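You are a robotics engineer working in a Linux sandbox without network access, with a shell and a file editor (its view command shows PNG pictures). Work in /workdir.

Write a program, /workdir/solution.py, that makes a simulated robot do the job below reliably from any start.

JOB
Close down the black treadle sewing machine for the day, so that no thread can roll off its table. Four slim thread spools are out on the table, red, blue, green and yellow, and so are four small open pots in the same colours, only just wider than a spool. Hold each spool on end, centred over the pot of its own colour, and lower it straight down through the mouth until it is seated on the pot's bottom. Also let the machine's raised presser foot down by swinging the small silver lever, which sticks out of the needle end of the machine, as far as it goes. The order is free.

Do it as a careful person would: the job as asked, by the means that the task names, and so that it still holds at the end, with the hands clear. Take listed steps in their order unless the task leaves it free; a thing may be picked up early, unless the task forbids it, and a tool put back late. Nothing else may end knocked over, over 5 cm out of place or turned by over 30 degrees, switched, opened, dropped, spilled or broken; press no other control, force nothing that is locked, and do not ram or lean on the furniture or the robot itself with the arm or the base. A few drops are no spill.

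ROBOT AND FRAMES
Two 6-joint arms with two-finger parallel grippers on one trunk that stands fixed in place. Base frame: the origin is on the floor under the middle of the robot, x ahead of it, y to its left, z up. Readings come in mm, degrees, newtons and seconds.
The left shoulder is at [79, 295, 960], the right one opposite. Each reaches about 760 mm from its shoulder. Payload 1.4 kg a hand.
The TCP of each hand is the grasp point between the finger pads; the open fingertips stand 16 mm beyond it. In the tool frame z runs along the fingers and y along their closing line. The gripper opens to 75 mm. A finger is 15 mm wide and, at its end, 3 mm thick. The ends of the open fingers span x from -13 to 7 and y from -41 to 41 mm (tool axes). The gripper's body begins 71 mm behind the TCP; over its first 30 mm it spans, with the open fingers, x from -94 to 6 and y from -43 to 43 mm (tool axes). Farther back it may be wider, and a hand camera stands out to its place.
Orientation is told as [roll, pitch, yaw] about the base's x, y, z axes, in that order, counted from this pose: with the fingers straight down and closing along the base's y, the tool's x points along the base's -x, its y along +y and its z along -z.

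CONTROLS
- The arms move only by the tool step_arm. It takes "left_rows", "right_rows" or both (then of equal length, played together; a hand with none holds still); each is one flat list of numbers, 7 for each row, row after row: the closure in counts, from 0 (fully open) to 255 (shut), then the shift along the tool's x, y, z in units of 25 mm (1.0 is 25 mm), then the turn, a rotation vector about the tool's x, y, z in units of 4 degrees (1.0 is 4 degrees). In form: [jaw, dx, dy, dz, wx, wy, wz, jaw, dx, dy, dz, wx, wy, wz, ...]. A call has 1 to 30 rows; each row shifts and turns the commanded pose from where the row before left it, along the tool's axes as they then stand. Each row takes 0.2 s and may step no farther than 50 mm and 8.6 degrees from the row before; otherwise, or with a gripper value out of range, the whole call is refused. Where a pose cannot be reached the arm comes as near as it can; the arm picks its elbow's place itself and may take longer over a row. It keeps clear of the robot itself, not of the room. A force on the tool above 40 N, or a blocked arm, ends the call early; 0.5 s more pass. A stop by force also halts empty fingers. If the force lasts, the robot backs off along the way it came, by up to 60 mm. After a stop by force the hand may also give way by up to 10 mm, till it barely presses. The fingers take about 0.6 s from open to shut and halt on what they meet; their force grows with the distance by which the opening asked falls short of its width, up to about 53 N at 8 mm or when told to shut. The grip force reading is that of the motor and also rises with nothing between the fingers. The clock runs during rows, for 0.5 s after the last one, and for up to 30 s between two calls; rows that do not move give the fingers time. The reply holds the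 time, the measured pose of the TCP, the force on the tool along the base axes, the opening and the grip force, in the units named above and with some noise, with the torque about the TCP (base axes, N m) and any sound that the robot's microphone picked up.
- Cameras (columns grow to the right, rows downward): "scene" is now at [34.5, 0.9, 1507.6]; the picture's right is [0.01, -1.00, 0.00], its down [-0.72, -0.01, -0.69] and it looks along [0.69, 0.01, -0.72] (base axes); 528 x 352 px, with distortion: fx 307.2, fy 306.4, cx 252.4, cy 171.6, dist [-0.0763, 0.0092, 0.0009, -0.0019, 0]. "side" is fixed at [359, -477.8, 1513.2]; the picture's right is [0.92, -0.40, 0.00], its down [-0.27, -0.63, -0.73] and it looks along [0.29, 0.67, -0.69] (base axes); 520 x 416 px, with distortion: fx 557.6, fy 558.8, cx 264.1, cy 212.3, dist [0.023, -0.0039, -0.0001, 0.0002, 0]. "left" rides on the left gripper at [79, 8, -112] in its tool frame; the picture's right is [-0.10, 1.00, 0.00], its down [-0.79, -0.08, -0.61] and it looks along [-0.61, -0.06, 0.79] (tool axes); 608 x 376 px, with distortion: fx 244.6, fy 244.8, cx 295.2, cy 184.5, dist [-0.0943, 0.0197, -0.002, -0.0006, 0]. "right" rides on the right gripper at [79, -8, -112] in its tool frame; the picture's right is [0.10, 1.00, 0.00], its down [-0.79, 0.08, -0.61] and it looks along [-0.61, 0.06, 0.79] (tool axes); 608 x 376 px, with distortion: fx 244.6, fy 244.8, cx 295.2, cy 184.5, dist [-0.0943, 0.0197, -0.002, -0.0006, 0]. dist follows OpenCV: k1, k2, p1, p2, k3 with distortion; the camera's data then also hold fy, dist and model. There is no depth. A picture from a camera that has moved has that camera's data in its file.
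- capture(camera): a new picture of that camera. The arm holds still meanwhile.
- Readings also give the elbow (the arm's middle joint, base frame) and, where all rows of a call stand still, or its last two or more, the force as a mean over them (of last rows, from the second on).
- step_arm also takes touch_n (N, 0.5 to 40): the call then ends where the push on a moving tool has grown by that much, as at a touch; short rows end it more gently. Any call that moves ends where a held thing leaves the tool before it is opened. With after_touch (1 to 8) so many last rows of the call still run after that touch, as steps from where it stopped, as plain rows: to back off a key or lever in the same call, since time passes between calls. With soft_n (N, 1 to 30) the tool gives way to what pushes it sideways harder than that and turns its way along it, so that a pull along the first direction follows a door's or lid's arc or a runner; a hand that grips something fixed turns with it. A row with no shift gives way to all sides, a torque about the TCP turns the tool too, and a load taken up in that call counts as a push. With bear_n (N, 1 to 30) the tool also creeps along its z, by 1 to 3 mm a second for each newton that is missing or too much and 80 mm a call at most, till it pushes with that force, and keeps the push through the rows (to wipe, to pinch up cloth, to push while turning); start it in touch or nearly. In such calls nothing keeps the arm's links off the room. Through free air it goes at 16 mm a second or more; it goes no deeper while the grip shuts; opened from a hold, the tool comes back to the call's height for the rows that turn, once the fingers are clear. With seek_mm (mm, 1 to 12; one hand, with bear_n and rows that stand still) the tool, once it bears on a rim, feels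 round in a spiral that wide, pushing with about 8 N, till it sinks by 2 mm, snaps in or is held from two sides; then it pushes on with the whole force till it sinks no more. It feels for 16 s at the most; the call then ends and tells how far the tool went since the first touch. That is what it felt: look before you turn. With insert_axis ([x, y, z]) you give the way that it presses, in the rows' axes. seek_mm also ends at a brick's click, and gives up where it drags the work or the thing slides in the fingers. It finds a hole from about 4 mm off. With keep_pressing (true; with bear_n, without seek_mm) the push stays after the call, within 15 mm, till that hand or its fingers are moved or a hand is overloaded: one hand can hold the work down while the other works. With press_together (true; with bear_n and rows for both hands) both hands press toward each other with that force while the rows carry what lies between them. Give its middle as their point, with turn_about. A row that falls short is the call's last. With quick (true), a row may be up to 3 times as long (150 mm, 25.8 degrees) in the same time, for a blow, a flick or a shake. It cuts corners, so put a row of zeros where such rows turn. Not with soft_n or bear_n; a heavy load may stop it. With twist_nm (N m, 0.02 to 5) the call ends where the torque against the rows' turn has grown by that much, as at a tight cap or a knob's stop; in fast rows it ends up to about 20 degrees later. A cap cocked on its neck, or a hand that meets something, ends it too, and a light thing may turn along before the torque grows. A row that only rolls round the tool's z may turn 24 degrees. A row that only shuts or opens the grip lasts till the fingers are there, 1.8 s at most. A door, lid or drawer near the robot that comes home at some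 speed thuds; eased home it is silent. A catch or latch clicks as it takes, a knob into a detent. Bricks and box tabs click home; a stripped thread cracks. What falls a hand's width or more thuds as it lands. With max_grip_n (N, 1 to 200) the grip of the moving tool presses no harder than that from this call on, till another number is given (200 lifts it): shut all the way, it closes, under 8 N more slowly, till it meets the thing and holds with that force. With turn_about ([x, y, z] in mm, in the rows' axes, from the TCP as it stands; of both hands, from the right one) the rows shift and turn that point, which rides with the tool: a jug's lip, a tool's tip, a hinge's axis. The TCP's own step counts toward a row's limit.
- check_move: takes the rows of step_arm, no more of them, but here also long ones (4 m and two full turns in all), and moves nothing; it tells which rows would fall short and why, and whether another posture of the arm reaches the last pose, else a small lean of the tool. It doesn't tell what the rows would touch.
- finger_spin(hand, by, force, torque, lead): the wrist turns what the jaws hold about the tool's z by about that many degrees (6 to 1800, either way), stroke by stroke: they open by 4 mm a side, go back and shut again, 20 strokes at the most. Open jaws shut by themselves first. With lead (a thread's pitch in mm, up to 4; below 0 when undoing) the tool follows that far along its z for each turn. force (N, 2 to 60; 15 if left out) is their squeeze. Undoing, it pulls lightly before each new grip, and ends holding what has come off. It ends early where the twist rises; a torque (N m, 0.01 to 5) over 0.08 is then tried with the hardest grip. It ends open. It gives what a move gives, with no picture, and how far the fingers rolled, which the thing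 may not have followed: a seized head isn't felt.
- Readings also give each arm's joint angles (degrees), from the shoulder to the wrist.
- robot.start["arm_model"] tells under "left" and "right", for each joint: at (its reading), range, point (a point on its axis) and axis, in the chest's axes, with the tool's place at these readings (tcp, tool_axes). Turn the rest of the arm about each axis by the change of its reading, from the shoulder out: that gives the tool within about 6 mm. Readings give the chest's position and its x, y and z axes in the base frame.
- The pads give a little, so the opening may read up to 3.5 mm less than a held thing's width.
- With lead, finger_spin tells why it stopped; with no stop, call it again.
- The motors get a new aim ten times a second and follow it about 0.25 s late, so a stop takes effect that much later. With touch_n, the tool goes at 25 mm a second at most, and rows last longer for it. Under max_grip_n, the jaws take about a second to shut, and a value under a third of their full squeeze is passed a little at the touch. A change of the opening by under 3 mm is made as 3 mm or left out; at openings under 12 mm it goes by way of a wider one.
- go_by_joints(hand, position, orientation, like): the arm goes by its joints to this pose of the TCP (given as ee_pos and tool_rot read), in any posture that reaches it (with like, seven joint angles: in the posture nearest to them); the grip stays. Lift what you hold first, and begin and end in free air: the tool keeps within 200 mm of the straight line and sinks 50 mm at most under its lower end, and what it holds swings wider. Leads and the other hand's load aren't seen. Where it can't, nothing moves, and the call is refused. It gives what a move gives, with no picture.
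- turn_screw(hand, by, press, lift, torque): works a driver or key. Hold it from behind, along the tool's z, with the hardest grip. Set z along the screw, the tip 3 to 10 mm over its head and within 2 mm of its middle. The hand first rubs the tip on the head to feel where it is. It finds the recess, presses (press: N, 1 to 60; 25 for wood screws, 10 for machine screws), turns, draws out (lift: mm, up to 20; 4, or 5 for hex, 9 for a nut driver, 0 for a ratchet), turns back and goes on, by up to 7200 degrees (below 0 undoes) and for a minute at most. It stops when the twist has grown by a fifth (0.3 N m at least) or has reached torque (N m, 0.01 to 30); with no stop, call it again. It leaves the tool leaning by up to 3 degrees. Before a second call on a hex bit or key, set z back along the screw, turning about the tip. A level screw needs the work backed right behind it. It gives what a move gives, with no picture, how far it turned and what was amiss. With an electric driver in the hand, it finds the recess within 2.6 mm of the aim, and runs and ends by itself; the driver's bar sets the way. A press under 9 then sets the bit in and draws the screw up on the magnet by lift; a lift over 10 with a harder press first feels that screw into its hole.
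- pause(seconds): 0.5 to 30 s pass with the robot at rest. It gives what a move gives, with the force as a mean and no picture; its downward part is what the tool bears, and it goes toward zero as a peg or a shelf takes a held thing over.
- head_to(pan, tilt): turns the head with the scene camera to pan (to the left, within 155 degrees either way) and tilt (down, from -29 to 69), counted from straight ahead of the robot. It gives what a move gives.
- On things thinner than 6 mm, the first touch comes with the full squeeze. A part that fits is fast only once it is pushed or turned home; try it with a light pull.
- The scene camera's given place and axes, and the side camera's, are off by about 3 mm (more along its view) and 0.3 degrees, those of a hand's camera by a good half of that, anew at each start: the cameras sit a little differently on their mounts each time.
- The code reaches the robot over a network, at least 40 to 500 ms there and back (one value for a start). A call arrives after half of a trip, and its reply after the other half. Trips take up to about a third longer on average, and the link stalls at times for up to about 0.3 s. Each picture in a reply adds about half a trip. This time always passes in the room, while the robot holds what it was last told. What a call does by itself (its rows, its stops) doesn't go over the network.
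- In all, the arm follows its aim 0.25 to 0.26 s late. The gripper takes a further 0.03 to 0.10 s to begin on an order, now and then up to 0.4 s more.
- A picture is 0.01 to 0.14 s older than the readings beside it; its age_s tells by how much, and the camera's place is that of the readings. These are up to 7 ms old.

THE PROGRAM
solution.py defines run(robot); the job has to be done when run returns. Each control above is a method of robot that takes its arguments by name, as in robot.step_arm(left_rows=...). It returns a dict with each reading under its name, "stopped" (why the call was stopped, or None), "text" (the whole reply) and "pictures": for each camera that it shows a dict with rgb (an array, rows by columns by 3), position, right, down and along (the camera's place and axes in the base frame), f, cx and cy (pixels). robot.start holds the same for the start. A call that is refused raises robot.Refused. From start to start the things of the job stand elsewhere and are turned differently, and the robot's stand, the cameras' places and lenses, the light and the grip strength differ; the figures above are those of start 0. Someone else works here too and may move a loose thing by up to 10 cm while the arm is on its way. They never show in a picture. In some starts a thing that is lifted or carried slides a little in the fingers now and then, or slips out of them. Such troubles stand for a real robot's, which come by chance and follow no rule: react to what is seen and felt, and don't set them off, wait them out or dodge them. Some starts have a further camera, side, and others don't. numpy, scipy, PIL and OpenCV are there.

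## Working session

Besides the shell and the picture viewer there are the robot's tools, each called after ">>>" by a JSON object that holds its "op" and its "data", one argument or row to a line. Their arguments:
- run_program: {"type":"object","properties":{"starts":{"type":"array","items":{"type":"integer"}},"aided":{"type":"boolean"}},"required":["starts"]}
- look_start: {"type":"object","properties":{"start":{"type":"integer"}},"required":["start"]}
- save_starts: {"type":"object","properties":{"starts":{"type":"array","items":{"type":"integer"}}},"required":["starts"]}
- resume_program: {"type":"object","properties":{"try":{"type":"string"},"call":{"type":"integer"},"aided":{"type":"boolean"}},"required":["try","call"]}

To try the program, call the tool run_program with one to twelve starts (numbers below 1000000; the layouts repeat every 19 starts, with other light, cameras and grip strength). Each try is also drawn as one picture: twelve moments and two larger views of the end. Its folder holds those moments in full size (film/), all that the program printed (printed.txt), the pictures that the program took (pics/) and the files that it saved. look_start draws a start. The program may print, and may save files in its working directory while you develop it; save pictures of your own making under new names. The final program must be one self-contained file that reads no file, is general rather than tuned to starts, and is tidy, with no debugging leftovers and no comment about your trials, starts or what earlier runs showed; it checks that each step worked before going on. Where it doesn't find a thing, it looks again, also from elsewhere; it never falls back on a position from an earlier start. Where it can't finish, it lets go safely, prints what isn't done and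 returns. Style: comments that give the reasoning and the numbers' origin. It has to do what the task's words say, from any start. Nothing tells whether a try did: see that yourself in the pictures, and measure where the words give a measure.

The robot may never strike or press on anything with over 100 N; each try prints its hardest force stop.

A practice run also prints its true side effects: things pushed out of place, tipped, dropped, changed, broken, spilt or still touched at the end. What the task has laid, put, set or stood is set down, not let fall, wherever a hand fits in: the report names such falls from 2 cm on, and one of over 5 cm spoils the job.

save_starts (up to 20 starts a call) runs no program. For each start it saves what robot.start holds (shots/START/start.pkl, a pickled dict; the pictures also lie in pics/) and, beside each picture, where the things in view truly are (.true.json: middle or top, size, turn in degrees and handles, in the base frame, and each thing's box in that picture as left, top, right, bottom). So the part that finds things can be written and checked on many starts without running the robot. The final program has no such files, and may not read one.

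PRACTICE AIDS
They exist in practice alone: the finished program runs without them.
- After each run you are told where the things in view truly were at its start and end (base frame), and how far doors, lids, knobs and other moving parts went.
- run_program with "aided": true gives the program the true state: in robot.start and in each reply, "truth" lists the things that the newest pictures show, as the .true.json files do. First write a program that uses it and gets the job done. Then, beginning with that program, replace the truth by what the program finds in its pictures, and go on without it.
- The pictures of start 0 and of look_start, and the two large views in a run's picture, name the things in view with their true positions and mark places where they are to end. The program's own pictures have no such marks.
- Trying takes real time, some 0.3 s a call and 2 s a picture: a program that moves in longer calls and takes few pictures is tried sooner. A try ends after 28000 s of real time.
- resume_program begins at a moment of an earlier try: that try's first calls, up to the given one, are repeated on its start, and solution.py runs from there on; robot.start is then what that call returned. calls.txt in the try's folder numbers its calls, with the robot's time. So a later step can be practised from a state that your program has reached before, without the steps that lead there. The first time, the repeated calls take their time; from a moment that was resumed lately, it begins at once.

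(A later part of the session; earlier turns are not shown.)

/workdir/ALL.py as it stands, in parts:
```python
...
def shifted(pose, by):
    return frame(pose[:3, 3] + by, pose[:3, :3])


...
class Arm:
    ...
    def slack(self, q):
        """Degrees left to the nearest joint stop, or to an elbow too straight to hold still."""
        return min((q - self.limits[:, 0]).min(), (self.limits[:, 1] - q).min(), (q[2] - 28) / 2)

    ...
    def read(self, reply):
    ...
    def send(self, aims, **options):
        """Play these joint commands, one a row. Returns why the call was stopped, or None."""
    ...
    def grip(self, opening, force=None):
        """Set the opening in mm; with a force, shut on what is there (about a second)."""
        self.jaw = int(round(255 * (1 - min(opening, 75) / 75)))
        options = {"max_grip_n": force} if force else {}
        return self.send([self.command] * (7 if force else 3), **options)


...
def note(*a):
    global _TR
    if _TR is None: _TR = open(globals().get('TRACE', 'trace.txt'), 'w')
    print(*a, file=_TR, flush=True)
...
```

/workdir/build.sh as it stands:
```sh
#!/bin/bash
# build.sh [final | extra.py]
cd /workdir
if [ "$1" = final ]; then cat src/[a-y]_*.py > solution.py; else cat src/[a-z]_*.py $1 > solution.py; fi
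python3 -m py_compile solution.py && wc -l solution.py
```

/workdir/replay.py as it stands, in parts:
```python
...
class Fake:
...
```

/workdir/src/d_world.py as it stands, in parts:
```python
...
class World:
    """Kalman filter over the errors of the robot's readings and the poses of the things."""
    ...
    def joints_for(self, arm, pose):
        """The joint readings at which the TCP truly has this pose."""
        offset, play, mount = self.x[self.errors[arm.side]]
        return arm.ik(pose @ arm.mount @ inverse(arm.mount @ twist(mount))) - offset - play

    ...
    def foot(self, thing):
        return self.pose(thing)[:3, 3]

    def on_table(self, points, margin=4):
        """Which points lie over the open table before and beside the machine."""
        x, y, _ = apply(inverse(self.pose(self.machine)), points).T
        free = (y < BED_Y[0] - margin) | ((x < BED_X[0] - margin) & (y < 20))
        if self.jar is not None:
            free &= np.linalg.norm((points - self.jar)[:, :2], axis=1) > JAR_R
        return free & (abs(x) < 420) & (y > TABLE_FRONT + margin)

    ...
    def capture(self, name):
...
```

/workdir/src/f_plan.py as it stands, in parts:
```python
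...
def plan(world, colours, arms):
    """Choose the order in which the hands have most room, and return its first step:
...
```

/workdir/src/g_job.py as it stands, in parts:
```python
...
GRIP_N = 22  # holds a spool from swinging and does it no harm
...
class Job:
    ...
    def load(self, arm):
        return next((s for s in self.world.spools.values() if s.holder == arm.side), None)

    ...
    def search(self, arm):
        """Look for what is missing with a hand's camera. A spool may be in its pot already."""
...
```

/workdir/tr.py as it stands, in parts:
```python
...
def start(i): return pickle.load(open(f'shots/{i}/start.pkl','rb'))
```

```bash
cd /workdir && python3 - <<'E'
import re,glob,numpy as np
for f in sorted(glob.glob('/workdir/runs/019_*/trace.txt')+glob.glob('/workdir/runs/022_*/trace.txt')):
    seq=[];out=[]
    for l in open(f):
        if l.startswith('== take') and seq: out.append(seq); seq=[]
        m=re.search(r'inhand \[(.*?)\]',l)
        if m: seq.append([float(x) for x in m.group(1).split()])
    if seq: out.append(seq)
    print(f.split('/')[-2],[s[1] for s in out if len(s)>3])
E
f=$(grep -l "inhand \[ 7.7 -0.2 10.9\]" runs/0*/trace.txt); echo $f; grep -n -B16 -A6 "inhand \[ 7.7 -0.2 10.9\]" $f | cut -c1-220
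```

```text
019_start100003 [[-0.1, -0.1, 0.7], [-1.8, -0.1, -0.4], [-5.2, -0.5, 1.3], [-3.2, -0.5, 3.3]]
019_start1001 [[-2.3, 0.4, -0.9], [0.6, 0.3, 2.9], [-2.2, -0.1, 3.6], [-3.6, -0.4, 3.3]]
019_start2017 [[-0.4, -0.0, 0.5], [0.3, 0.2, -0.2], [-7.3, -0.3, 2.9], [-1.9, 0.1, 3.1]]
019_start30303 [[-3.5, -0.3, 2.5], [-0.1, 0.0, -0.1], [-1.0, -0.4, 0.7], [-6.0, -0.7, 3.5]]
019_start4452 [[-0.1, 0.2, 0.6], [-0.6, 0.1, 0.8], [-3.3, -0.2, 2.7], [-1.0, -0.7, 4.6]]
019_start57791 [[-0.8, 0.3, -0.3], [-2.2, -0.1, -1.5], [0.0, -0.1, 1.3], [-0.0, 0.3, 0.2]]
019_start60008 [[0.3, -0.3, -0.4], [-2.0, 0.0, 2.6], [-5.7, -0.3, 4.1]]
019_start7129 [[0.5, 0.4, 1.2], [-1.6, -0.4, 2.1], [5.9, -0.1, 13.0], [-3.9, -0.7, 1.6]]
019_start812345 [[-0.8, -0.1, 0.4], [-0.8, -0.2, -0.2], [-1.9, -0.0, -1.5], [-4.9, -0.9, 4.3]]
019_start9090 [[-0.3, -0.0, -0.4], [-1.1, 0.2, 2.0], [-5.0, -0.1, 3.9]]
022_start10609 [[-1.5, 0.3, 0.3], [1.1, 1.1, 1.4], [-4.6, -0.2, 3.8], [-3.2, 0.1, 3.1]]
022_start11713 [[1.3, 0.1, 2.1], [-0.1, -0.1, -0.0], [-1.2, -0.3, 4.3], [-3.4, -0.5, 3.5]]
022_start12827 [[0.1, 0.2, 0.7], [-0.8, 0.8, 3.5], [-0.0, 0.1, 0.7], [-5.0, -0.3, 4.1]]
022_start5150 [[0.8, -0.4, 0.5], [-1.2, -0.1, 1.2], [-2.3, -0.3, 1.7], [-3.3, 0.1, 2.8]]
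022_start60008 [[-0.1, -0.2, 0.0], [-0.0, 0.0, 1.8], [-3.6, -0.7, 3.1], [-4.6, -0.5, 4.9]]
022_start6263 [[-0.2, 0.2, 1.0], [-1.2, -0.2, 0.5], [-0.6, 0.4, 0.3], [-0.5, 0.1, 0.7]]
022_start7377 [[-3.0, -0.3, -0.2], [-1.5, -0.4, -0.4], [-1.0, 0.1, 1.0], [-3.4, -0.4, 4.4]]
022_start8481 [[-1.6, 0.3, -1.0], [1.7, 0.4, 0.6], [-6.0, -0.1, 3.5], [-5.3, -0.1, 4.2]]
022_start9090 [[-1.2, -0.1, -1.1], [-2.3, -0.0, 2.4], [-3.7, 0.1, -1.6], [-3.8, -0.3, 2.6]]
022_start9595 [[-1.3, 0.1, 1.0], [-2.2, 0.2, -0.4], [-0.5, 0.2, 0.5], [-4.8, -0.9, 4.7]]
runs/019_start7129/trace.txt
136-123 step R 3  t216 [298.4, -320.1, 1004.9] F [-0.88, -1.08, 1.03] w 44.0 0.0 
137-124 go_b R 0  t217 [298.4, -320.1, 1004.8] F [0.0, -0.9, 1.4] w 44.0 0.0 
138-125 step R 30  t223 [578.7, -143.0, 962.2] F [-5.3, -1.0, -1.0] w 44.0 0.1 
139-126 step R 11  t226 [605.9, -96.0, 923.5] F [-6.1, -1.5, -1.9] w 44.0 0.0 
140-127 LOOK right gs66/76 ys83/90 rp?5/5 gp20/20 yp17/17 M68/68 dcam [ 1.8 -0.2  0.   0.1 -0.1  0.1] 0.2s
141-128 go_b R 0  t228 [605.9, -95.7, 923.7] F [1.2, 0.3, 0.1] w 44.0 0.1 
142-129 step R 15  t232 [658.4, -64.7, 878.3] F [-8.3, -2.3, -0.7] w 44.0 0.1 
143-130 LOOK right gs74/85 ys92/103 gp14/14 M68/68 dcam [ 0.   0.7 -0.1  0.1 -0.4 -0.2] 0.1s
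144-131 LOOK left rs20/23 bs14/15 gs53/61 ys24/26 rp27/27 bp!9/56 gp85/87 yp54/58 M77/79 dcam [ 0.   0.1 -0.4  0.1  0.1  0. ] 0.3s
145-132 step R 11  t236 [666.9, -58.2, 853.2] F [-7.6, -3.0, 0.5] w 44.0 0.1 
146-133 LOOK right gs68/73 ys86/93 gp28/41 yp25/25 M68/68 dcam [-0.1  0.8  0.  -0.  -0.1 -0. ] 0.2s
147-134 step R 11  t239 [666.8, -57.8, 822.6] F [-1.6, -0.6, -0.6] w 44.0 0.1 
148-135 LOOK right gs45/48 ys60/65 gp60/87 yp33/44 M63/64 dcam [ 0.1  0.6 -0.1  0.  -0.2 -0.1] 0.2s
149-136 LOOK left rs19/22 bs14/15 gs36/37 ys20/22 rp27/27 bp?23/67 gp87/87 yp9/9 M76/79 dcam [-0.1  0.1  0.  -0.  -0.  -0. ] 0.2s
150-137 step R 7 {'max_grip_n': 22} t243 [667.1, -57.6, 824.7] F [-6.45, -2.08, -0.09] w 23.6 17.6 
151-138 step R 18  t248 [665.6, -58.3, 881.6] F [7.8, 3.2, -0.2] w 22.8 20.8 
152:139 LOOK right gs102/107 ys95/99 M73/74 MOVED ['gs'] dcam [ 0.3 -0.6 -0.7  0.3  0.1  0.1] | rel [56.  25.8  3.3] tilt [-2.3 -1.3] inhand [ 7.7 -0.2 10.9] 0.3s
153-140 LOOK left rs19/22 bs15/15 gs49/51 ys36/39 rp27/27 bp!12/62 gp86/87 yp54/58 M76/78 dcam [-0.  -0.   0.1 -0.  -0.   0. ] | rel [54.2 25.2  3.3] tilt [2.3 0.2] inhand [ 5.9 -0.1 13. ] 0.4s
154-== put right green spool green pot
155-141 go_b R 0  t250 [665.3, -58.4, 881.1] F [-3.7, -1.2, -1.0] w 22.8 20.8 
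156-142 step R 30  t256 [629.9, -87.8, 911.1] F [6.0, 2.2, 0.1] w 22.8 20.9 
157-143 step R 13  t260 [618.6, -97.3, 900.4] F [-0.4, -0.3, 0.7] w 22.8 20.8 
158-144 LOOK right gs102/107 ys55/60 gp71/73 yp76/84 M70/70 dcam [ 0.3 -0.9 -0.3 -0.   0.2 -0.1] | rel [ 0.9  2.7 23.4] tilt [-0.1 -0.1] inhand [ 5.8 -0.2 13. ] 0.2s
```

```bash
cd /workdir
cat > x5.py <<'E'

# ======== fault injection (practice only)
_look2 = World.look
def _flook(self, name):
    t = getattr(self, 'ghost', None)
    if t is None: return _look2(self, name)
    a = t.anchor; t.anchor = None
    try: seen, missing = _look2(self, name)
    finally: t.anchor = a
    return seen | {t}, missing
World.look = _flook
_store_next, _jfollow, _rise = Job.store_next, Job.follow, Job.rise
def _fstore(self, colours):
    w = self.world
    if not hasattr(self, 'rng'):
        self.rng = np.random.default_rng(int(abs(self.robot.start['right_ee_pos'][1] * 10 + self.robot.start['left_ee_pos'][0] * 1000)))
        self.faults, self.hit = list(FAULTS), set()
    self.count = self.drop = None; w.ghost = None
    colour = plan(w, colours, list(self.arms.values()))[0]
    if colour in self.hit or not self.faults: return _store_next(self, colours)
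    self.hit.add(colour); kind = self.faults.pop(0)
    if kind == 'drop':
        self.drop = self.rng.choice([15, 30, 45, 62]); note('FAULT drop', colour, self.drop)
        return _store_next(self, [colour])
    thing = (w.spools if kind == 'spool' else w.pots)[colour]; true = w.foot(thing); anchor = thing.anchor
    for _ in range(200):
        a = self.rng.uniform(0, 6.283); d = self.rng.uniform(25, 100) * np.array([np.cos(a), np.sin(a), 0])
        if not w.on_table((true + d)[None], 25)[0] or min(np.linalg.norm(true + d - w.foot(t)) for t in w.things if t is not thing) < 50: continue
        thing.anchor = shifted(anchor, d)
        try: plan(w, [colour], list(self.arms.values())); break
        except Trouble: thing.anchor = anchor
    else: return _store_next(self, colours)
    w.ghost = thing; self.wait = int(self.rng.integers(1, 4 if kind == 'spool' else 3)); self.kind = kind
    note('FAULT moved', thing.name, 'true', true, 'believed', w.foot(thing), 'after moves', self.wait)
    return _store_next(self, [colour])
def _ffollow(self, arm, path, **k):
    try: return _jfollow(self, arm, path, **k)
    finally:
        if getattr(self, 'count', None) is not None:
            self.count -= 1
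            if self.count <= 0: self.count = self.world.ghost = None; note('FAULT shows now')
def _arm_at(name, kind):
    f = getattr(Job, name)
    def g(self, *a, **k):
        if getattr(self.world, 'ghost', None) is not None and self.kind == kind: self.count = self.wait
        return f(self, *a, **k)
    setattr(Job, name, g)
_arm_at('take', 'spool'); _arm_at('put', 'pot')
def _frise(self, arm, height):
    if getattr(self, 'drop', None) and self.load(arm):
        h, self.drop = self.drop, None
        _rise(self, arm, h); arm.grip(34); arm.send([arm.command] * 5)
        if h < 30: _rise(self, arm, 30 - h)
        arm.grip(0, GRIP_N); self.robot.capture(camera='scene')
        note('FAULT dropped', [(t.get('middle'), {k: v for k, v in t.items() if k not in ('name', 'middle', 'box')}) for t in self.robot.truth if 'spool' in t['name']])
        height = max(1, height - max(h, 30))
    return _rise(self, arm, height)
Job.store_next, Job.follow, Job.rise = _fstore, _ffollow, _frise
Job.lower_foot = lambda self: setattr(self, 'foot_down', True)
FAULTS = ['spool', 'pot', 'spool', 'drop']
E
./build.sh x5.py
```

```text
1843 solution.py
```

>>> {"op": "run_program", "data": {
  "starts": [0,1,2,5,10,12,14,17],
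  "aided": true
}}

```text
start 0: the program ran to its end; ended at 596 s after 319 calls; force stops 0; side effects: none; picture: runs/024_start0/film.png
truly, at the start (base frame, mm): thread spool middle [457.0, 155.0, 788.0], turned -41.0 degrees; bead pot middle [434.0, 107.0, 779.0], turned -101.0 degrees; thread spool middle [509.0, 122.0, 788.0], turned -67.0 degrees; bead pot middle [484.0, 57.0, 779.0], turned 20.0 degrees; thread spool middle [601.0, 78.0, 788.0], turned 122.0 degrees; bead pot middle [569.0, 5.0, 779.0], turned -110.0 degrees; thread spool middle [655.0, -121.0, 788.0], turned -65.0 degrees; bead pot middle [731.0, -64.0, 779.0], turned -143.0 degrees; treadle machine foot lever middle [687.0, 194.0, 847.0], turned to 50.0 degrees (shut 0.0, open 50.0); red sash middle [254.0, 347.0, 727.0], its own corners [[176.0, 344.0, 605.0], [292.0, 226.0, 761.0], [386.0, 294.0, 762.0], [258.0, 421.0, 627.0]], 54% lying open; tied bundle middle [436.0, 461.0, 798.0], turned -45.0 degrees; treadle machine needle bar middle [718.0, 173.0, 881.0], slid to 0.0 (shut 0.0, open 28.0); rag ball middle [709.0, 328.0, 799.0], turned -45.0 degrees
truly, at the end (base frame, mm): thread spool middle [436.0, 104.0, 792.0], turned -89.0 degrees; bead pot middle [436.0, 104.0, 779.0], turned -105.0 degrees; thread spool middle [479.0, 60.0, 792.0], turned -45.0 degrees; bead pot middle [478.0, 60.0, 779.0], turned 21.0 degrees; thread spool middle [558.0, 11.0, 792.0], turned 116.0 degrees; bead pot middle [557.0, 11.0, 779.0], turned -110.0 degrees; thread spool middle [723.0, -67.0, 792.0], turned -62.0 degrees; bead pot middle [723.0, -67.0, 779.0], turned -139.0 degrees; treadle machine foot lever middle [687.0, 194.0, 847.0], turned to 50.0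 degrees (shut 0.0, open 50.0); tied bundle middle [436.0, 461.0, 798.0], turned -45.0 degrees; red sash middle [254.0, 347.0, 727.0], its own corners [[176.0, 344.0, 605.0], [292.0, 226.0, 761.0], [386.0, 294.0, 762.0], [258.0, 421.0, 627.0]], 54% lying open; pattern box middle [618.0, 519.0, 812.0], turned -45.0 degrees
truly, parts that move: treadle machine foot lever turns from 0 (shut) to 50 (open) degrees: 50 at the start, 50 to 50 on the way, 50 at the end; treadle machine needle bar slides from 0 (shut) to 28 (open) mm: 0 at the start, 0 to 0 on the way, 0 at the end; treadle machine presser foot slides from 0 (shut) to 12 (open) mm: 11.5 at the start, 11.5 to 11.5 on the way, 11.5 at the end; treadle machine stitch dial turns from 0 (shut) to 140 (open) degrees: 0 at the start, 0 to 0 on the way, 0 at the end
the green spool has been moved
the blue pot has been moved
the red spool has been moved
the yellow spool has slipped out of the fingers

start 1: the program ran to its end; ended at 577 s after 297 calls; force stops 0; side effects: none; picture: runs/024_start1/film.png
truly, at the start (base frame, mm): thread spool middle [473.0, 98.0, 788.0], turned 24.0 degrees; bead pot middle [443.0, 35.0, 779.0], turned -114.0 degrees; thread spool middle [537.0, 46.0, 788.0], turned 12.0 degrees; bead pot middle [513.0, -5.0, 779.0], turned 85.0 degrees; thread spool middle [598.0, -8.0, 788.0], turned 88.0 degrees; bead pot middle [580.0, -66.0, 779.0], turned 173.0 degrees; thread spool middle [673.0, -100.0, 788.0], turned -13.0 degrees; bead pot middle [653.0, -165.0, 779.0], turned -96.0 degrees; treadle machine foot lever middle [687.0, 123.0, 847.0], turned to 50.0 degrees (shut 0.0, open 50.0); red sash middle [254.0, 276.0, 727.0], its own corners [[176.0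, 273.0, 605.0], [292.0, 155.0, 761.0], [386.0, 223.0, 762.0], [258.0, 350.0, 627.0]], 54% lying open; tied bundle middle [436.0, 390.0, 798.0], turned -45.0 degrees; treadle machine needle bar middle [718.0, 102.0, 881.0], slid to 0.0 (shut 0.0, open 28.0)
truly, at the end (base frame, mm): thread spool middle [440.0, 38.0, 792.0], turned 16.0 degrees; bead pot middle [440.0, 38.0, 779.0], turned -110.0 degrees; thread spool middle [505.0, -2.0, 792.0], turned 0.0 degrees; bead pot middle [506.0, -2.0, 779.0], turned 91.0 degrees; thread spool middle [575.0, -69.0, 792.0], turned 81.0 degrees; bead pot middle [574.0, -69.0, 779.0], turned 177.0 degrees; thread spool middle [648.0, -164.0, 792.0], turned -17.0 degrees; bead pot middle [647.0, -164.0, 779.0], turned -95.0 degrees; treadle machine foot lever middle [687.0, 123.0, 847.0], turned to 50.0 degrees (shut 0.0, open 50.0); tied bundle middle [436.0, 390.0, 798.0], turned -45.0 degrees; red sash middle [254.0, 276.0, 727.0], its own corners [[176.0, 273.0, 605.0], [292.0, 155.0, 761.0], [386.0, 223.0, 762.0], [258.0, 350.0, 627.0]], 54% lying open; pattern box middle [618.0, 448.0, 812.0], turned -45.0 degrees
truly, parts that move: treadle machine foot lever turns from 0 (shut) to 50 (open) degrees: 50 at the start, 50 to 50 on the way, 50 at the end; treadle machine needle bar slides from 0 (shut) to 28 (open) mm: 0 at the start, 0 to 0 on the way, 0 at the end; treadle machine presser foot slides from 0 (shut) to 12 (open) mm: 11.5 at the start, 11.5 to 11.5 on the way, 11.5 at the end
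the red spool has been moved
the blue pot has been moved
the green spool has been moved
the yellow spool has slipped out of the fingers

start 2: the program ran to its end; ended at 442 s after 241 calls; force stops 0; side effects: none; picture: runs/024_start2/film.png
truly, at the start (base frame, mm): thread spool middle [490.0, 193.0, 788.0], turned -165.0 degrees; bead pot middle [463.0, 117.0, 779.0], turned -174.0 degrees; thread spool middle [559.0, 140.0, 788.0], turned 7.0 degrees; bead pot middle [495.0, 57.0, 779.0], turned -45.0 degrees; thread spool middle [639.0, 33.0, 788.0], turned 30.0 degrees; bead pot middle [579.0, 8.0, 779.0], turned 42.0 degrees; thread spool middle [665.0, -61.0, 788.0], turned 41.0 degrees; bead pot middle [721.0, -82.0, 779.0], turned 156.0 degrees; treadle machine foot lever middle [686.0, 194.0, 847.0], turned to 50.0 degrees (shut 0.0, open 50.0); tied bundle middle [436.0, 461.0, 798.0], turned -45.0 degrees; red sash middle [254.0, 347.0, 727.0], its own corners [[176.0, 344.0, 605.0], [292.0, 226.0, 761.0], [386.0, 294.0, 762.0], [258.0, 421.0, 627.0]], 54% lying open; pattern box middle [618.0, 519.0, 812.0], turned -45.0 degrees
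truly, at the end (base frame, mm): thread spool middle [460.0, 119.0, 792.0], turned -178.0 degrees; bead pot middle [459.0, 119.0, 779.0], turned -177.0 degrees; thread spool middle [490.0, 61.0, 792.0], turned -6.0 degrees; bead pot middle [489.0, 61.0, 779.0], turned -47.0 degrees; thread spool middle [575.0, 8.0, 792.0], turned 30.0 degrees; bead pot middle [574.0, 9.0, 779.0], turned 41.0 degrees; thread spool middle [665.0, -61.0, 788.0], turned 41.0 degrees; bead pot middle [721.0, -82.0, 779.0], turned 156.0 degrees; treadle machine foot lever middle [686.0, 194.0, 847.0], turned to 50.0 degrees (shut 0.0, open 50.0); tied bundle middle [436.0, 461.0, 798.0], turned -45.0 degrees; red sash middle [254.0, 347.0, 727.0], its own corners [[176.0, 344.0, 605.0], [292.0, 226.0, 761.0], [386.0, 294.0, 762.0], [258.0, 421.0, 627.0]], 54% lying open; pattern box middle [618.0, 519.0, 812.0], turned -45.0 degrees
truly, parts that move: treadle machine foot lever turns from 0 (shut) to 50 (open) degrees: 50 at the start, 50 to 50 on the way, 50 at the end; treadle machine needle bar slides from 0 (shut) to 28 (open) mm: 0 at the start, 0 to 0 on the way, 0 at the end; treadle machine presser foot slides from 0 (shut) to 12 (open) mm: 11.5 at the start, 11.5 to 11.5 on the way, 11.5 at the end
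the blue spool has been moved
the green pot has been moved
the red spool has been moved
no hand has the reach and the room for the yellow spool and pot
no hand has the reach and the room for the yellow spool and pot
no hand has the reach and the room for the yellow spool and pot
no hand has the reach and the room for the yellow spool and pot
no hand has the reach and the room for the yellow spool and pot
no hand has the reach and the room for the yellow spool and pot
Not done: the yellow spool is not seen in its pot.

start 5: the program ran to its end; ended at 564 s after 313 calls; force stops 0; side effects: none; picture: runs/024_start5/film.png
truly, at the start (base frame, mm): thread spool middle [457.0, 185.0, 788.0], turned 90.0 degrees; bead pot middle [410.0, 133.0, 779.0], turned -87.0 degrees; thread spool middle [576.0, 124.0, 788.0], turned 33.0 degrees; bead pot middle [516.0, 93.0, 779.0], turned -47.0 degrees; thread spool middle [626.0, 42.0, 788.0], turned 11.0 degrees; bead pot middle [553.0, 35.0, 779.0], turned -94.0 degrees; thread spool middle [667.0, -33.0, 788.0], turned -87.0 degrees; bead pot middle [677.0, -107.0, 779.0], turned 148.0 degrees; treadle machine foot lever middle [687.0, 194.0, 847.0], turned to 50.0 degrees (shut 0.0, open 50.0); red sash middle [254.0, 347.0, 727.0], its own corners [[176.0, 344.0, 605.0], [292.0, 226.0, 761.0], [386.0, 294.0, 762.0], [258.0, 421.0, 627.0]], 54% lying open; tied bundle middle [436.0, 461.0, 798.0], turned -45.0 degrees; treadle machine needle bar middle [718.0, 173.0, 881.0], slid to 0.0 (shut 0.0, open 28.0); rag ball middle [709.0, 328.0, 799.0], turned -45.0 degrees
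truly, at the end (base frame, mm): thread spool middle [412.0, 128.0, 792.0], turned 82.0 degrees; bead pot middle [412.0, 128.0, 779.0], turned -84.0 degrees; thread spool middle [511.0, 96.0, 792.0], turned 21.0 degrees; bead pot middle [511.0, 97.0, 779.0], turned -54.0 degrees; thread spool middle [546.0, 36.0, 792.0], turned 8.0 degrees; bead pot middle [546.0, 36.0, 779.0], turned -95.0 degrees; thread spool middle [670.0, -108.0, 792.0], turned -91.0 degrees; bead pot middle [669.0, -108.0, 779.0], turned 151.0 degrees; treadle machine foot lever middle [687.0, 194.0, 847.0], turned to 50.0 degrees (shut 0.0, open 50.0); tied bundle middle [436.0, 461.0, 798.0], turned -45.0 degrees; red sash middle [254.0, 347.0, 727.0], its own corners [[176.0, 344.0, 605.0], [292.0, 226.0, 761.0], [386.0, 294.0, 762.0], [258.0, 421.0, 627.0]], 54% lying open; pattern box middle [618.0, 519.0, 812.0], turned -45.0 degrees
truly, parts that move: treadle machine foot lever turns from 0 (shut) to 50 (open) degrees: 50 at the start, 50 to 50 on the way, 50 at the end; treadle machine needle bar slides from 0 (shut) to 28 (open) mm: 0 at the start, 0 to 0 on the way, 0 at the end; treadle machine presser foot slides from 0 (shut) to 12 (open) mm: 11.5 at the start, 11.5 to 11.5 on the way, 11.5 at the end; treadle machine stitch dial turns from 0 (shut) to 140 (open) degrees: 0 at the start, 0 to 0 on the way, 0 at the end
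the green spool has been moved
the red pot has been moved
the blue spool has been moved
the yellow spool has slipped out of the fingers

start 10: the program ran to its end; ended at 540 s after 292 calls; force stops 0; side effects: none; picture: runs/024_start10/film.png
truly, at the start (base frame, mm): thread spool middle [499.0, 105.0, 788.0], turned 46.0 degrees; bead pot middle [507.0, 50.0, 779.0], turned 121.0 degrees; thread spool middle [581.0, 2.0, 788.0], turned 135.0 degrees; bead pot middle [505.0, -15.0, 779.0], turned -58.0 degrees; thread spool middle [574.0, -121.0, 788.0], turned -44.0 degrees; bead pot middle [489.0, -83.0, 779.0], turned -10.0 degrees; thread spool middle [564.0, -199.0, 788.0], turned 49.0 degrees; bead pot middle [476.0, -211.0, 779.0], turned 18.0 degrees; treadle machine foot lever middle [723.0, -48.0, 847.0], turned to 50.0 degrees (shut 0.0, open 50.0); thread cop middle [509.0, -368.0, 921.0], turned -90.0 degrees; thread cop middle [510.0, -363.0, 876.0], turned -90.0 degrees; thread cop middle [554.0, -346.0, 921.0], turned -90.0 degrees; thread cop middle [511.0, -359.0, 831.0], turned -90.0 degrees; tall plastic jar middle [538.0, -370.0, 887.0], turned -90.0 degrees; thread cop middle [558.0, -348.0, 876.0], turned -90.0 degrees; thread cop middle [551.0, -396.0, 921.0], turned -90.0 degrees
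truly, at the end (base frame, mm): thread spool middle [509.0, 49.0, 792.0], turned 52.0 degrees; bead pot middle [508.0, 50.0, 779.0], turned 122.0 degrees; thread spool middle [502.0, -17.0, 792.0], turned 137.0 degrees; bead pot middle [502.0, -17.0, 779.0], turned -58.0 degrees; thread spool middle [486.0, -83.0, 792.0], turned -36.0 degrees; bead pot middle [486.0, -84.0, 779.0], turned -9.0 degrees; thread spool middle [474.0, -211.0, 792.0], turned 51.0 degrees; bead pot middle [473.0, -211.0, 779.0], turned 19.0 degrees; treadle machine foot lever middle [723.0, -48.0, 847.0], turned to 50.0 degrees (shut 0.0, open 50.0); thread cop middle [509.0, -368.0, 921.0], turned -90.0 degrees; thread cop middle [510.0, -363.0, 876.0], turned -90.0 degrees; thread cop middle [554.0, -346.0, 921.0], turned -90.0 degrees; thread cop middle [551.0, -396.0, 921.0], turned -90.0 degrees; thread cop middle [511.0, -359.0, 831.0], turned -90.0 degrees; tall plastic jar middle [538.0, -370.0, 887.0], turned -90.0 degrees; thread cop middle [546.0, -397.0, 876.0], turned -90.0 degrees
truly, parts that move: treadle machine foot lever turns from 0 (shut) to 50 (open) degrees: 50 at the start, 50 to 50 on the way, 50 at the end; treadle machine needle bar slides from 0 (shut) to 28 (open) mm: 0 at the start, 0 to 0 on the way, 0 at the end; treadle machine presser foot slides from 0 (shut) to 12 (open) mm: 11.5 at the start, 11.5 to 11.5 on the way, 11.5 at the end; treadle machine stitch dial turns from 0 (shut) to 140 (open) degrees: 0 at the start, 0 to 0 on the way, 0 at the end
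the yellow spool has been moved
the red pot has been moved
the blue spool has been moved
the green spool has slipped out of the fingers

start 12: the program ran to its end; ended at 620 s after 297 calls; force stops 0; side effects: none; picture: runs/024_start12/film.png
truly, at the start (base frame, mm): thread spool middle [592.0, 94.0, 788.0], turned -15.0 degrees; bead pot middle [513.0, 110.0, 779.0], turned -142.0 degrees; thread spool middle [585.0, 18.0, 788.0], turned -13.0 degrees; bead pot middle [476.0, 15.0, 779.0], turned 2.0 degrees; thread spool middle [587.0, -124.0, 788.0], turned 40.0 degrees; bead pot middle [510.0, -87.0, 779.0], turned -99.0 degrees; thread spool middle [550.0, -223.0, 788.0], turned -145.0 degrees; bead pot middle [494.0, -205.0, 779.0], turned -67.0 degrees; treadle machine foot lever middle [723.0, -48.0, 847.0], turned to 50.0 degrees (shut 0.0, open 50.0); thread cop middle [509.0, -368.0, 921.0], turned -90.0 degrees; thread cop middle [510.0, -363.0, 876.0], turned -90.0 degrees; thread cop middle [554.0, -346.0, 921.0], turned -90.0 degrees; thread cop middle [511.0, -359.0, 831.0], turned -90.0 degrees; thread cop middle [558.0, -348.0, 876.0], turned -90.0 degrees; tall plastic jar middle [538.0, -370.0, 887.0], turned -90.0 degrees; thread cop middle [551.0, -396.0, 921.0], turned -90.0 degrees
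truly, at the end (base frame, mm): thread spool middle [505.0, 110.0, 792.0], turned -16.0 degrees; bead pot middle [505.0, 111.0, 779.0], turned -143.0 degrees; thread spool middle [470.0, 17.0, 792.0], turned -24.0 degrees; bead pot middle [470.0, 18.0, 779.0], turned 2.0 degrees; thread spool middle [505.0, -88.0, 792.0], turned 48.0 degrees; bead pot middle [505.0, -88.0, 779.0], turned -96.0 degrees; thread spool middle [488.0, -202.0, 792.0], turned -138.0 degrees; bead pot middle [488.0, -203.0, 779.0], turned -67.0 degrees; treadle machine foot lever middle [723.0, -48.0, 847.0], turned to 50.0 degrees (shut 0.0, open 50.0); thread cop middle [509.0, -368.0, 921.0], turned -90.0 degrees; thread cop middle [510.0, -363.0, 876.0], turned -90.0 degrees; thread cop middle [554.0, -346.0, 921.0], turned -90.0 degrees; thread cop middle [511.0, -359.0, 831.0], turned -90.0 degrees; thread cop middle [551.0, -396.0, 921.0], turned -90.0 degrees; tall plastic jar middle [538.0, -370.0, 887.0], turned -90.0 degrees; thread cop middle [546.0, -397.0, 876.0], turned -90.0 degrees
truly, parts that move: treadle machine foot lever turns from 0 (shut) to 50 (open) degrees: 50 at the start, 50 to 50 on the way, 50 at the end; treadle machine needle bar slides from 0 (shut) to 28 (open) mm: 0 at the start, 0 to 0 on the way, 0 at the end; treadle machine presser foot slides from 0 (shut) to 12 (open) mm: 11.5 at the start, 11.5 to 11.5 on the way, 11.5 at the end; treadle machine stitch dial turns from 0 (shut) to 140 (open) degrees: 0 at the start, 0 to 0 on the way, 0 at the end
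the green spool has been moved
the yellow pot has been moved
the red spool has been moved
the blue spool has slipped out of the fingers

start 14: the program ran to its end; ended at 618 s after 347 calls; force stops 0; side effects: none; picture: runs/024_start14/film.png
truly, at the start (base frame, mm): thread spool middle [480.0, 179.0, 788.0], turned 78.0 degrees; bead pot middle [442.0, 134.0, 779.0], turned -119.0 degrees; thread spool middle [537.0, 130.0, 788.0], turned 97.0 degrees; bead pot middle [477.0, 72.0, 779.0], turned -53.0 degrees; thread spool middle [602.0, 35.0, 788.0], turned -52.0 degrees; bead pot middle [535.0, 18.0, 779.0], turned -98.0 degrees; thread spool middle [648.0, 13.0, 788.0], turned -116.0 degrees; bead pot middle [620.0, -86.0, 779.0], turned 15.0 degrees; treadle machine foot lever middle [687.0, 194.0, 847.0], turned to 50.0 degrees (shut 0.0, open 50.0); red sash middle [254.0, 347.0, 727.0], its own corners [[176.0, 344.0, 605.0], [292.0, 226.0, 761.0], [386.0, 294.0, 762.0], [258.0, 421.0, 627.0]], 54% lying open; tied bundle middle [436.0, 461.0, 798.0], turned -45.0 degrees; treadle machine needle bar middle [718.0, 173.0, 881.0], slid to 0.0 (shut 0.0, open 28.0)
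truly, at the end (base frame, mm): thread spool middle [438.0, 134.0, 792.0], turned 59.0 degrees; bead pot middle [437.0, 134.0, 779.0], turned -117.0 degrees; thread spool middle [476.0, 76.0, 792.0], turned 64.0 degrees; bead pot middle [475.0, 76.0, 779.0], turned -52.0 degrees; thread spool middle [541.0, 17.0, 792.0], turned -57.0 degrees; bead pot middle [540.0, 18.0, 779.0], turned -104.0 degrees; thread spool middle [611.0, -86.0, 792.0], turned -120.0 degrees; bead pot middle [611.0, -87.0, 779.0], turned 23.0 degrees; treadle machine foot lever middle [687.0, 194.0, 847.0], turned to 50.0 degrees (shut 0.0, open 50.0); tied bundle middle [436.0, 461.0, 798.0], turned -45.0 degrees; red sash middle [254.0, 347.0, 727.0], its own corners [[176.0, 344.0, 605.0], [292.0, 226.0, 761.0], [386.0, 294.0, 762.0], [258.0, 421.0, 627.0]], 54% lying open
truly, parts that move: treadle machine foot lever turns from 0 (shut) to 50 (open) degrees: 50 at the start, 50 to 50 on the way, 50 at the end; treadle machine needle bar slides from 0 (shut) to 28 (open) mm: 0 at the start, 0 to 0 on the way, 0 at the end; treadle machine presser foot slides from 0 (shut) to 12 (open) mm: 11.5 at the start, 11.5 to 11.5 on the way, 11.5 at the end
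the green spool has been moved
the blue pot has been moved
the red spool has been moved
the yellow spool has slipped out of the fingers

start 17: the program ran to its end; ended at 524 s after 291 calls; force stops 0; side effects: none; picture: runs/024_start17/film.png
truly, at the start (base frame, mm): thread spool middle [482.0, 199.0, 788.0], turned 73.0 degrees; bead pot middle [426.0, 147.0, 779.0], turned -166.0 degrees; thread spool middle [535.0, 134.0, 788.0], turned -89.0 degrees; bead pot middle [452.0, 76.0, 779.0], turned 42.0 degrees; thread spool middle [625.0, 17.0, 788.0], turned -104.0 degrees; bead pot middle [581.0, 47.0, 779.0], turned -69.0 degrees; thread spool middle [663.0, -37.0, 788.0], turned -9.0 degrees; bead pot middle [721.0, -51.0, 779.0], turned 137.0 degrees; treadle machine foot lever middle [687.0, 194.0, 847.0], turned to 50.0 degrees (shut 0.0, open 50.0); tied bundle middle [436.0, 461.0, 798.0], turned -45.0 degrees; red sash middle [254.0, 347.0, 727.0], its own corners [[176.0, 344.0, 605.0], [292.0, 226.0, 761.0], [386.0, 294.0, 762.0], [258.0, 421.0, 627.0]], 54% lying open; pattern box middle [618.0, 519.0, 812.0], turned -45.0 degrees
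truly, at the end (base frame, mm): thread spool middle [425.0, 143.0, 792.0], turned 63.0 degrees; bead pot middle [425.0, 144.0, 779.0], turned -168.0 degrees; thread spool middle [446.0, 75.0, 792.0], turned -98.0 degrees; bead pot middle [446.0, 76.0, 779.0], turned 37.0 degrees; thread spool middle [574.0, 51.0, 792.0], turned -103.0 degrees; bead pot middle [574.0, 51.0, 779.0], turned -69.0 degrees; thread spool middle [710.0, -55.0, 792.0], turned -12.0 degrees; bead pot middle [710.0, -56.0, 779.0], turned 136.0 degrees; treadle machine foot lever middle [687.0, 194.0, 847.0], turned to 50.0 degrees (shut 0.0, open 50.0); tied bundle middle [436.0, 461.0, 798.0], turned -45.0 degrees; red sash middle [254.0, 347.0, 727.0], its own corners [[176.0, 344.0, 605.0], [292.0, 226.0, 761.0], [386.0, 294.0, 762.0], [258.0, 421.0, 627.0]], 54% lying open; pattern box middle [618.0, 519.0, 812.0], turned -45.0 degrees
truly, parts that move: treadle machine foot lever turns from 0 (shut) to 50 (open) degrees: 50 at the start, 50 to 50 on the way, 50 at the end; treadle machine needle bar slides from 0 (shut) to 28 (open) mm: 0 at the start, 0 to 0 on the way, 0 at the end; treadle machine presser foot slides from 0 (shut) to 12 (open) mm: 11.5 at the start, 11.5 to 11.5 on the way, 11.5 at the end; treadle machine stitch dial turns from 0 (shut) to 140 (open) degrees: 0 at the start, 0 to 0 on the way, 0 at the end
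the blue spool has been moved
the green pot has been moved
the red spool has been moved
the yellow spool has slipped out of the fingers
```

```bash
cd /workdir && cp final_v1.py solution.py
grep -n "est \|FAULT\|TROUBLE" runs/024_start2/trace.txt | cut -c1-330; echo; grep -h "FAULT drop\|FAULT moved" runs/024_*/trace.txt | grep -v dropped | cut -c1-140; cat replay.py; grep -n " est " runs/023_start273982/* 2>/dev/null | head -2
```

```text
10:   est rs[481.8 200.  760. ] bs[548.8 147.3 760. ] gs[629.5  40.4 760. ] ys[652.7 -51.1 760. ] rp[455.9 123.9 760. ] bp[487.3  64.1 760. ] gp[570.2  15.7 760. ] yp[709.7 -75.5 760. ] M [706.6 223.3 760. ] jar [ 764. -154.  760.]
11:FAULT moved blue spool true [548.8 147.3 760. ] believed [577.9 116.1 760. ] after moves 1
20:FAULT shows now
22:TROUBLE in take the blue spool has been moved
35:   est rs[486.8 196.2 760. ] bs[553.3 143.5 760. ] gs[633.7  37.1 760. ] ys[656.2 -54.2 760. ] rp[460.4 120.7 760. ] bp[491.9  60.8 760. ] gp[574.4  12.4 760. ] yp[713.5 -78.5 760. ] M [710.6 219.1 760. ] jar [ 764. -154.  760.]
36:FAULT moved green pot true [574.4  12.4 760. ] believed [593.3 -28.2 760. ] after moves 2
73:FAULT shows now
76:TROUBLE in enter the green pot has been moved
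77:TROUBLE in put the green pot has been moved
78:   est rs[486.3 195.1 760. ] bs[554.5 141.  760. ] gs[595.3 -29.9 802.4] ys[658.7 -55.4 760. ] rp[459.8 119.7 760. ] bp[492.4  60.6 760. ] gp[575.6  10.9 760. ] yp[712.3 -77.6 760. ] M [708.1 218.6 760. ] jar [ 764. -154.  760.]
103:   est rs[486.4 194.7 760. ] bs[554.9 140.6 760. ] gs[570.1  11.9 762.7] ys[658.6 -55.7 760. ] rp[460.  119.4 760. ] bp[492.7  59.5 760. ] gp[569.8  12.3 760. ] yp[712.9 -77.4 760. ] M [708.6 219.  760. ] jar [ 764. -154.  760.]
109:FAULT moved red spool true [486.4 194.7 760. ] believed [485.1 272.5 760. ] after moves 2
120:FAULT shows now
123:TROUBLE in take the red spool has been moved
136:   est rs[485.2 194.2 760. ] bs[551.8 142.3 760. ] gs[569.2  11.8 763.3] ys[656.3 -54.6 760. ] rp[459.7 118.8 760. ] bp[491.2  59.5 760. ] gp[569.   12.2 760. ] yp[713.1 -78.4 760. ] M [707.9 218.8 760. ] jar [ 764. -154.  760.]
180:   est rs[454.3 119.8 763.6] bs[551.4 140.5 760. ] gs[567.4  11.1 763.6] ys[654.2 -57.1 760. ] rp[452.9 120.2 760. ] bp[488.8  58.9 760. ] gp[567.  11. 760.] yp[712.  -79.6 760. ] M [706.7 216.8 760. ] jar [ 764. -154.  760.]
233:   est rs[455.7 119.6 763.4] bs[485.   62.1 764.1] gs[567.5  10.4 763.8] ys[654.9 -58.  760. ] rp[454.7 119.8 760. ] bp[483.9  62.5 760. ] gp[567.3  10.2 760. ] yp[710.7 -79.8 760. ] M [707.4 216.  760. ] jar [ 764. -154.  760.]
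252:   est rs[455.8 119.5 763.4] bs[484.3  62.7 764.1] gs[567.5  10.4 763.8] ys[654.  -56.7 760. ] rp[454.8 119.7 760. ] bp[483.9  62.5 760. ] gp[567.3  10.2 760. ] yp[711.5 -80.8 760. ] M [707.4 216.  760. ] jar [ 764. -154.  760.]
260:   est rs[455.8 119.5 763.4] bs[484.3  62.6 764.1] gs[567.5  10.4 763.8] ys[654.2 -56.7 760. ] rp[454.8 119.7 760. ] bp[483.9  62.5 760. ] gp[567.4  10.2 760. ] yp[711.7 -80.9 760. ] M [707.4 216.  760. ] jar [ 764. -154.  760.]
268:   est rs[455.9 119.5 763.4] bs[484.3  62.6 764.1] gs[567.6  10.4 763.8] ys[654.8 -57.  760. ] rp[454.9 119.7 760. ] bp[483.9  62.5 760. ] gp[567.4  10.2 760. ] yp[711.7 -81.  760. ] M [707.4 216.  760. ] jar [ 764. -154.  760.]
276:   est rs[455.9 119.5 763.4] bs[484.4  62.6 764.1] gs[567.6  10.4 763.8] ys[654.9 -56.9 760. ] rp[454.9 119.7 760. ] bp[484.   62.5 760. ] gp[567.4  10.2 760. ] yp[711.7 -80.8 760. ] M [707.5 216.  760. ] jar [ 764. -154.  760.]
284:   est rs[455.9 119.5 763.4] bs[484.4  62.6 764.1] gs[567.6  10.4 763.8] ys[654.6 -56.8 760. ] rp[454.9 119.7 760. ] bp[484.   62.5 760. ] gp[567.5  10.2 760. ] yp[711.7 -80.8 760. ] M [707.5 216.  760. ] jar [ 764. -154.  760.]
292:   est rs[455.9 119.5 763.4] bs[484.4  62.6 764.1] gs[567.7  10.4 763.8] ys[654.9 -57.  760. ] rp[455.  119.7 760. ] bp[484.   62.5 760. ] gp[567.5  10.2 760. ] yp[711.9 -80.8 760. ] M [707.5 216.  760. ] jar [ 764. -154.  760.]
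300:   est rs[456.  119.4 763.4] bs[484.4  62.6 764.1] gs[567.7  10.4 763.8] ys[655.  -56.9 760. ] rp[455.  119.7 760. ] bp[484.   62.5 760. ] gp[567.5  10.2 760. ] yp[712.  -80.8 760. ] M [707.6 215.9 760. ] jar [ 764. -154.  760.]

FAULT moved green spool true [605.6  84.  760. ] believed [658.7  17.2 760. ] after moves 3
FAULT moved blue pot true [486.   56.3 760. ] believed [531.5  69.2 760. ] after moves 1
FAULT moved red spool true [460.7 153.1 760. ] believed [511.4 169.1 760. ] after moves 3
FAULT drop yellow 30
FAULT moved red spool true [473.3  97.4 760. ] believed [430.5  91.  760. ] after moves 2
FAULT moved blue pot true [509.1  -5.7 760. ] believed [524.6 -44.2 760. ] after moves 2
FAULT moved green spool true [592.9 -12.1 760. ] believed [556.6  23.1 760. ] after moves 3
FAULT drop yellow 30
FAULT moved yellow spool true [ 569.7 -201.3  760. ] believed [ 535.  -177.9  760. ] after moves 1
FAULT moved red pot true [507.1  48.3 760. ] believed [539.1  54.7 760. ] after moves 2
FAULT moved blue spool true [577.    1.2 760. ] believed [606.   14.9 760. ] after moves 1
FAULT drop green 62
FAULT moved green spool true [ 588.2 -121.1  760. ] believed [ 565.8 -136.8  760. ] after moves 1
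FAULT moved yellow pot true [ 496.  -200.4  760. ] believed [ 500.8 -250.1  760. ] after moves 1
FAULT moved red spool true [590.4  93.8 760. ] believed [556.4 139.9 760. ] after moves 3
FAULT drop blue 45
FAULT moved green spool true [607.4  37.7 760. ] believed [598.1  69.2 760. ] after moves 2
FAULT moved blue pot true [484.3  69.8 760. ] believed [507.   89.6 760. ] after moves 2
FAULT moved red spool true [489.8 173.1 760. ] believed [477.1 240.6 760. ] after moves 3
FAULT drop yellow 45
FAULT moved blue spool true [536.  139.1 760. ] believed [564.6 154.  760. ] after moves 3
FAULT moved green pot true [576.8  49.7 760. ] believed [563.6 -12.4 760. ] after moves 2
FAULT moved red spool true [476.9 198.2 760. ] believed [503.3 251.1 760. ] after moves 1
FAULT drop yellow 30
FAULT moved blue spool true [548.8 147.3 760. ] believed [577.9 116.1 760. ] after moves 1
FAULT moved green pot true [574.4  12.4 760. ] believed [593.3 -28.2 760. ] after moves 2
FAULT moved red spool true [486.4 194.7 760. ] believed [485.1 272.5 760. ] after moves 2
FAULT moved green spool true [625.3  43.3 760. ] believed [603.9  26.1 760. ] after moves 1
FAULT moved red pot true [411.1 131.5 760. ] believed [384.9 165.  760. ] after moves 1
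FAULT moved blue spool true [573.9 123.2 760. ] believed [538.7 150.8 760. ] after moves 1
FAULT drop yellow 30
"""replay.py RUN [n1,n2..] : feed the logged replies to the present code; overlays of these call numbers to v/o_N.png"""
import sys,glob,pickle,cv2,numpy as np
from PIL import Image
def unstrip(r):
    r=dict(r)
    if r.get('pictures'): r['pictures']={k:{**v,'rgb':cv2.imdecode(v['rgb'],1)} for k,v in r['pictures'].items()}
    return r
class Fake:
    class Refused(Exception): pass
    def __init__(self,run): self.log=pickle.load(open(sorted(glob.glob(f'runs/{run}*/log.pkl'))[0],'rb')); self.start=unstrip(self.log[0][2]); self.k=0
    def __getattr__(self,name):
        def call(**kw):
            self.k+=1
            if self.k>=len(self.log): raise SystemExit
            n,k,r=self.log[self.k]
            if n!=name or k.get('camera')!=kw.get('camera'): print('diverged at',self.k,n,name); raise SystemExit
            if isinstance(r,str): raise self.Refused(r)
            return unstrip(r)
        return call
def load(extra=''):
    G={'TRACE':'replay.txt','REPLAY':True}
    text=''.join(open(f).read() for f in sorted(glob.glob('src/[a-z]_*.py')))+extra; open('ALL.py','w').write(text)
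    exec(compile(text,'ALL.py','exec'),G); return G
if __name__=='__main__':
    G=load(open(sys.argv[3]).read() if len(sys.argv)>3 else ''); want=[int(x) for x in sys.argv[2].split(',')] if len(sys.argv)>2 else []
    def over(w):
        if w.robot.n in want: Image.fromarray(G['overlay'](w)).save(f'v/o_{w.robot.n}.png')
        if want and w.robot.n>=max(want): raise SystemExit
    G['OVER']=over
    G['run'](Fake(sys.argv[1]))
```

```bash
cd /workdir && cat > t45.py <<'E'
import replay,sys,numpy as np,pickle
G=replay.load(open('x5.py').read()); P=G['plan']
def plan(w,colours,arms):
    try: return P(w,colours,arms)
    except G['Trouble']:
        for arm in arms:
            print(arm.side,'offset',w.x[w.errors[arm.side]][0])
            for t in (w.spools[colours[0]],w.pots[colours[0]]):
                o=G['stances'](w,arm,t); done={c for c in G['COLOURS'] if w.spools[c].pot}
                print(' ',t.name,w.foot(t),{p:(round(c),round(y)) for p,(c,y) in G['cheapest'](w,o,colours[0],done).items()})
                for p,y,c,e in sorted(o,key=lambda s:s[2]+sum(s[3].values()))[:6]:
                    pose=G['holding'](w.foot(t),y,p); pts=G['apply'](pose,G['hull'](arm,44))
                    print('     ',p,round(y),round(c,1),'slack',[round(arm.slack(w.joints_for(arm,G['shifted'](pose,h*G['UP']))),1) for h in (0,65)],'q',w.joints_for(arm,pose),'fixed',round(G['fixed_gap'](w,np.vstack([pts,pts+45*G['UP'],pts+90*G['UP']])),1),{k[0].name+'*'*k[1]:round(v) for k,v in e.items() if v>1})
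        raise SystemExit
G['plan']=plan
G['run'](replay.Fake('024_start2/'))
E
OMP_NUM_THREADS=1 python3 t45.py; tail -2 replay.txt | cut -c1-200
```

```text
198 go_b R 0  t369 [712.0, -141.2, 834.6] F [6.7, 1.0, -0.8] w 43.5 0.1 
WALL 34 cpu 34 {'step_arm': (79, 0), 'go_by_joints': (19, 0), 'head_to': (1, 0), 'capture': (99, 1)}Traceback (most recent call last):
  File "/workdir/t45.py", line 16, in <module>
    G['run'](replay.Fake('024_start2/'))
             ~~~~~~~~~~~^^^^^^^^^^^^^^^
  File "/workdir/replay.py", line 10, in __init__
    def __init__(self,run): self.log=pickle.load(open(sorted(glob.glob(f'runs/{run}*/log.pkl'))[0],'rb')); self.start=unstrip(self.log[0][2]); self.k=0
                                                      ~~~~~~~~~~~~~~~~~~~~~~~~~~~~~~~~~~~~~~~~~^^^
IndexError: list index out of range
```

```bash
cd /workdir && sed -i "s#024_start2/#024_start2#" t45.py && OMP_NUM_THREADS=1 python3 t45.py; tail -2 replay.txt | cut -c1-200
```

```text
the blue spool has been moved
the green pot has been moved
diverged at 63 capture capture
62 step L 9  t129 [586.6, -27.5, 876.0] F [4.4, -2.9, 0.0] w 24.1 20.9 
WALL 13 cpu 13 {'step_arm': (26, 0), 'go_by_joints': (10, 0), 'head_to': (2, 0), 'capture': (24, 0)}
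```

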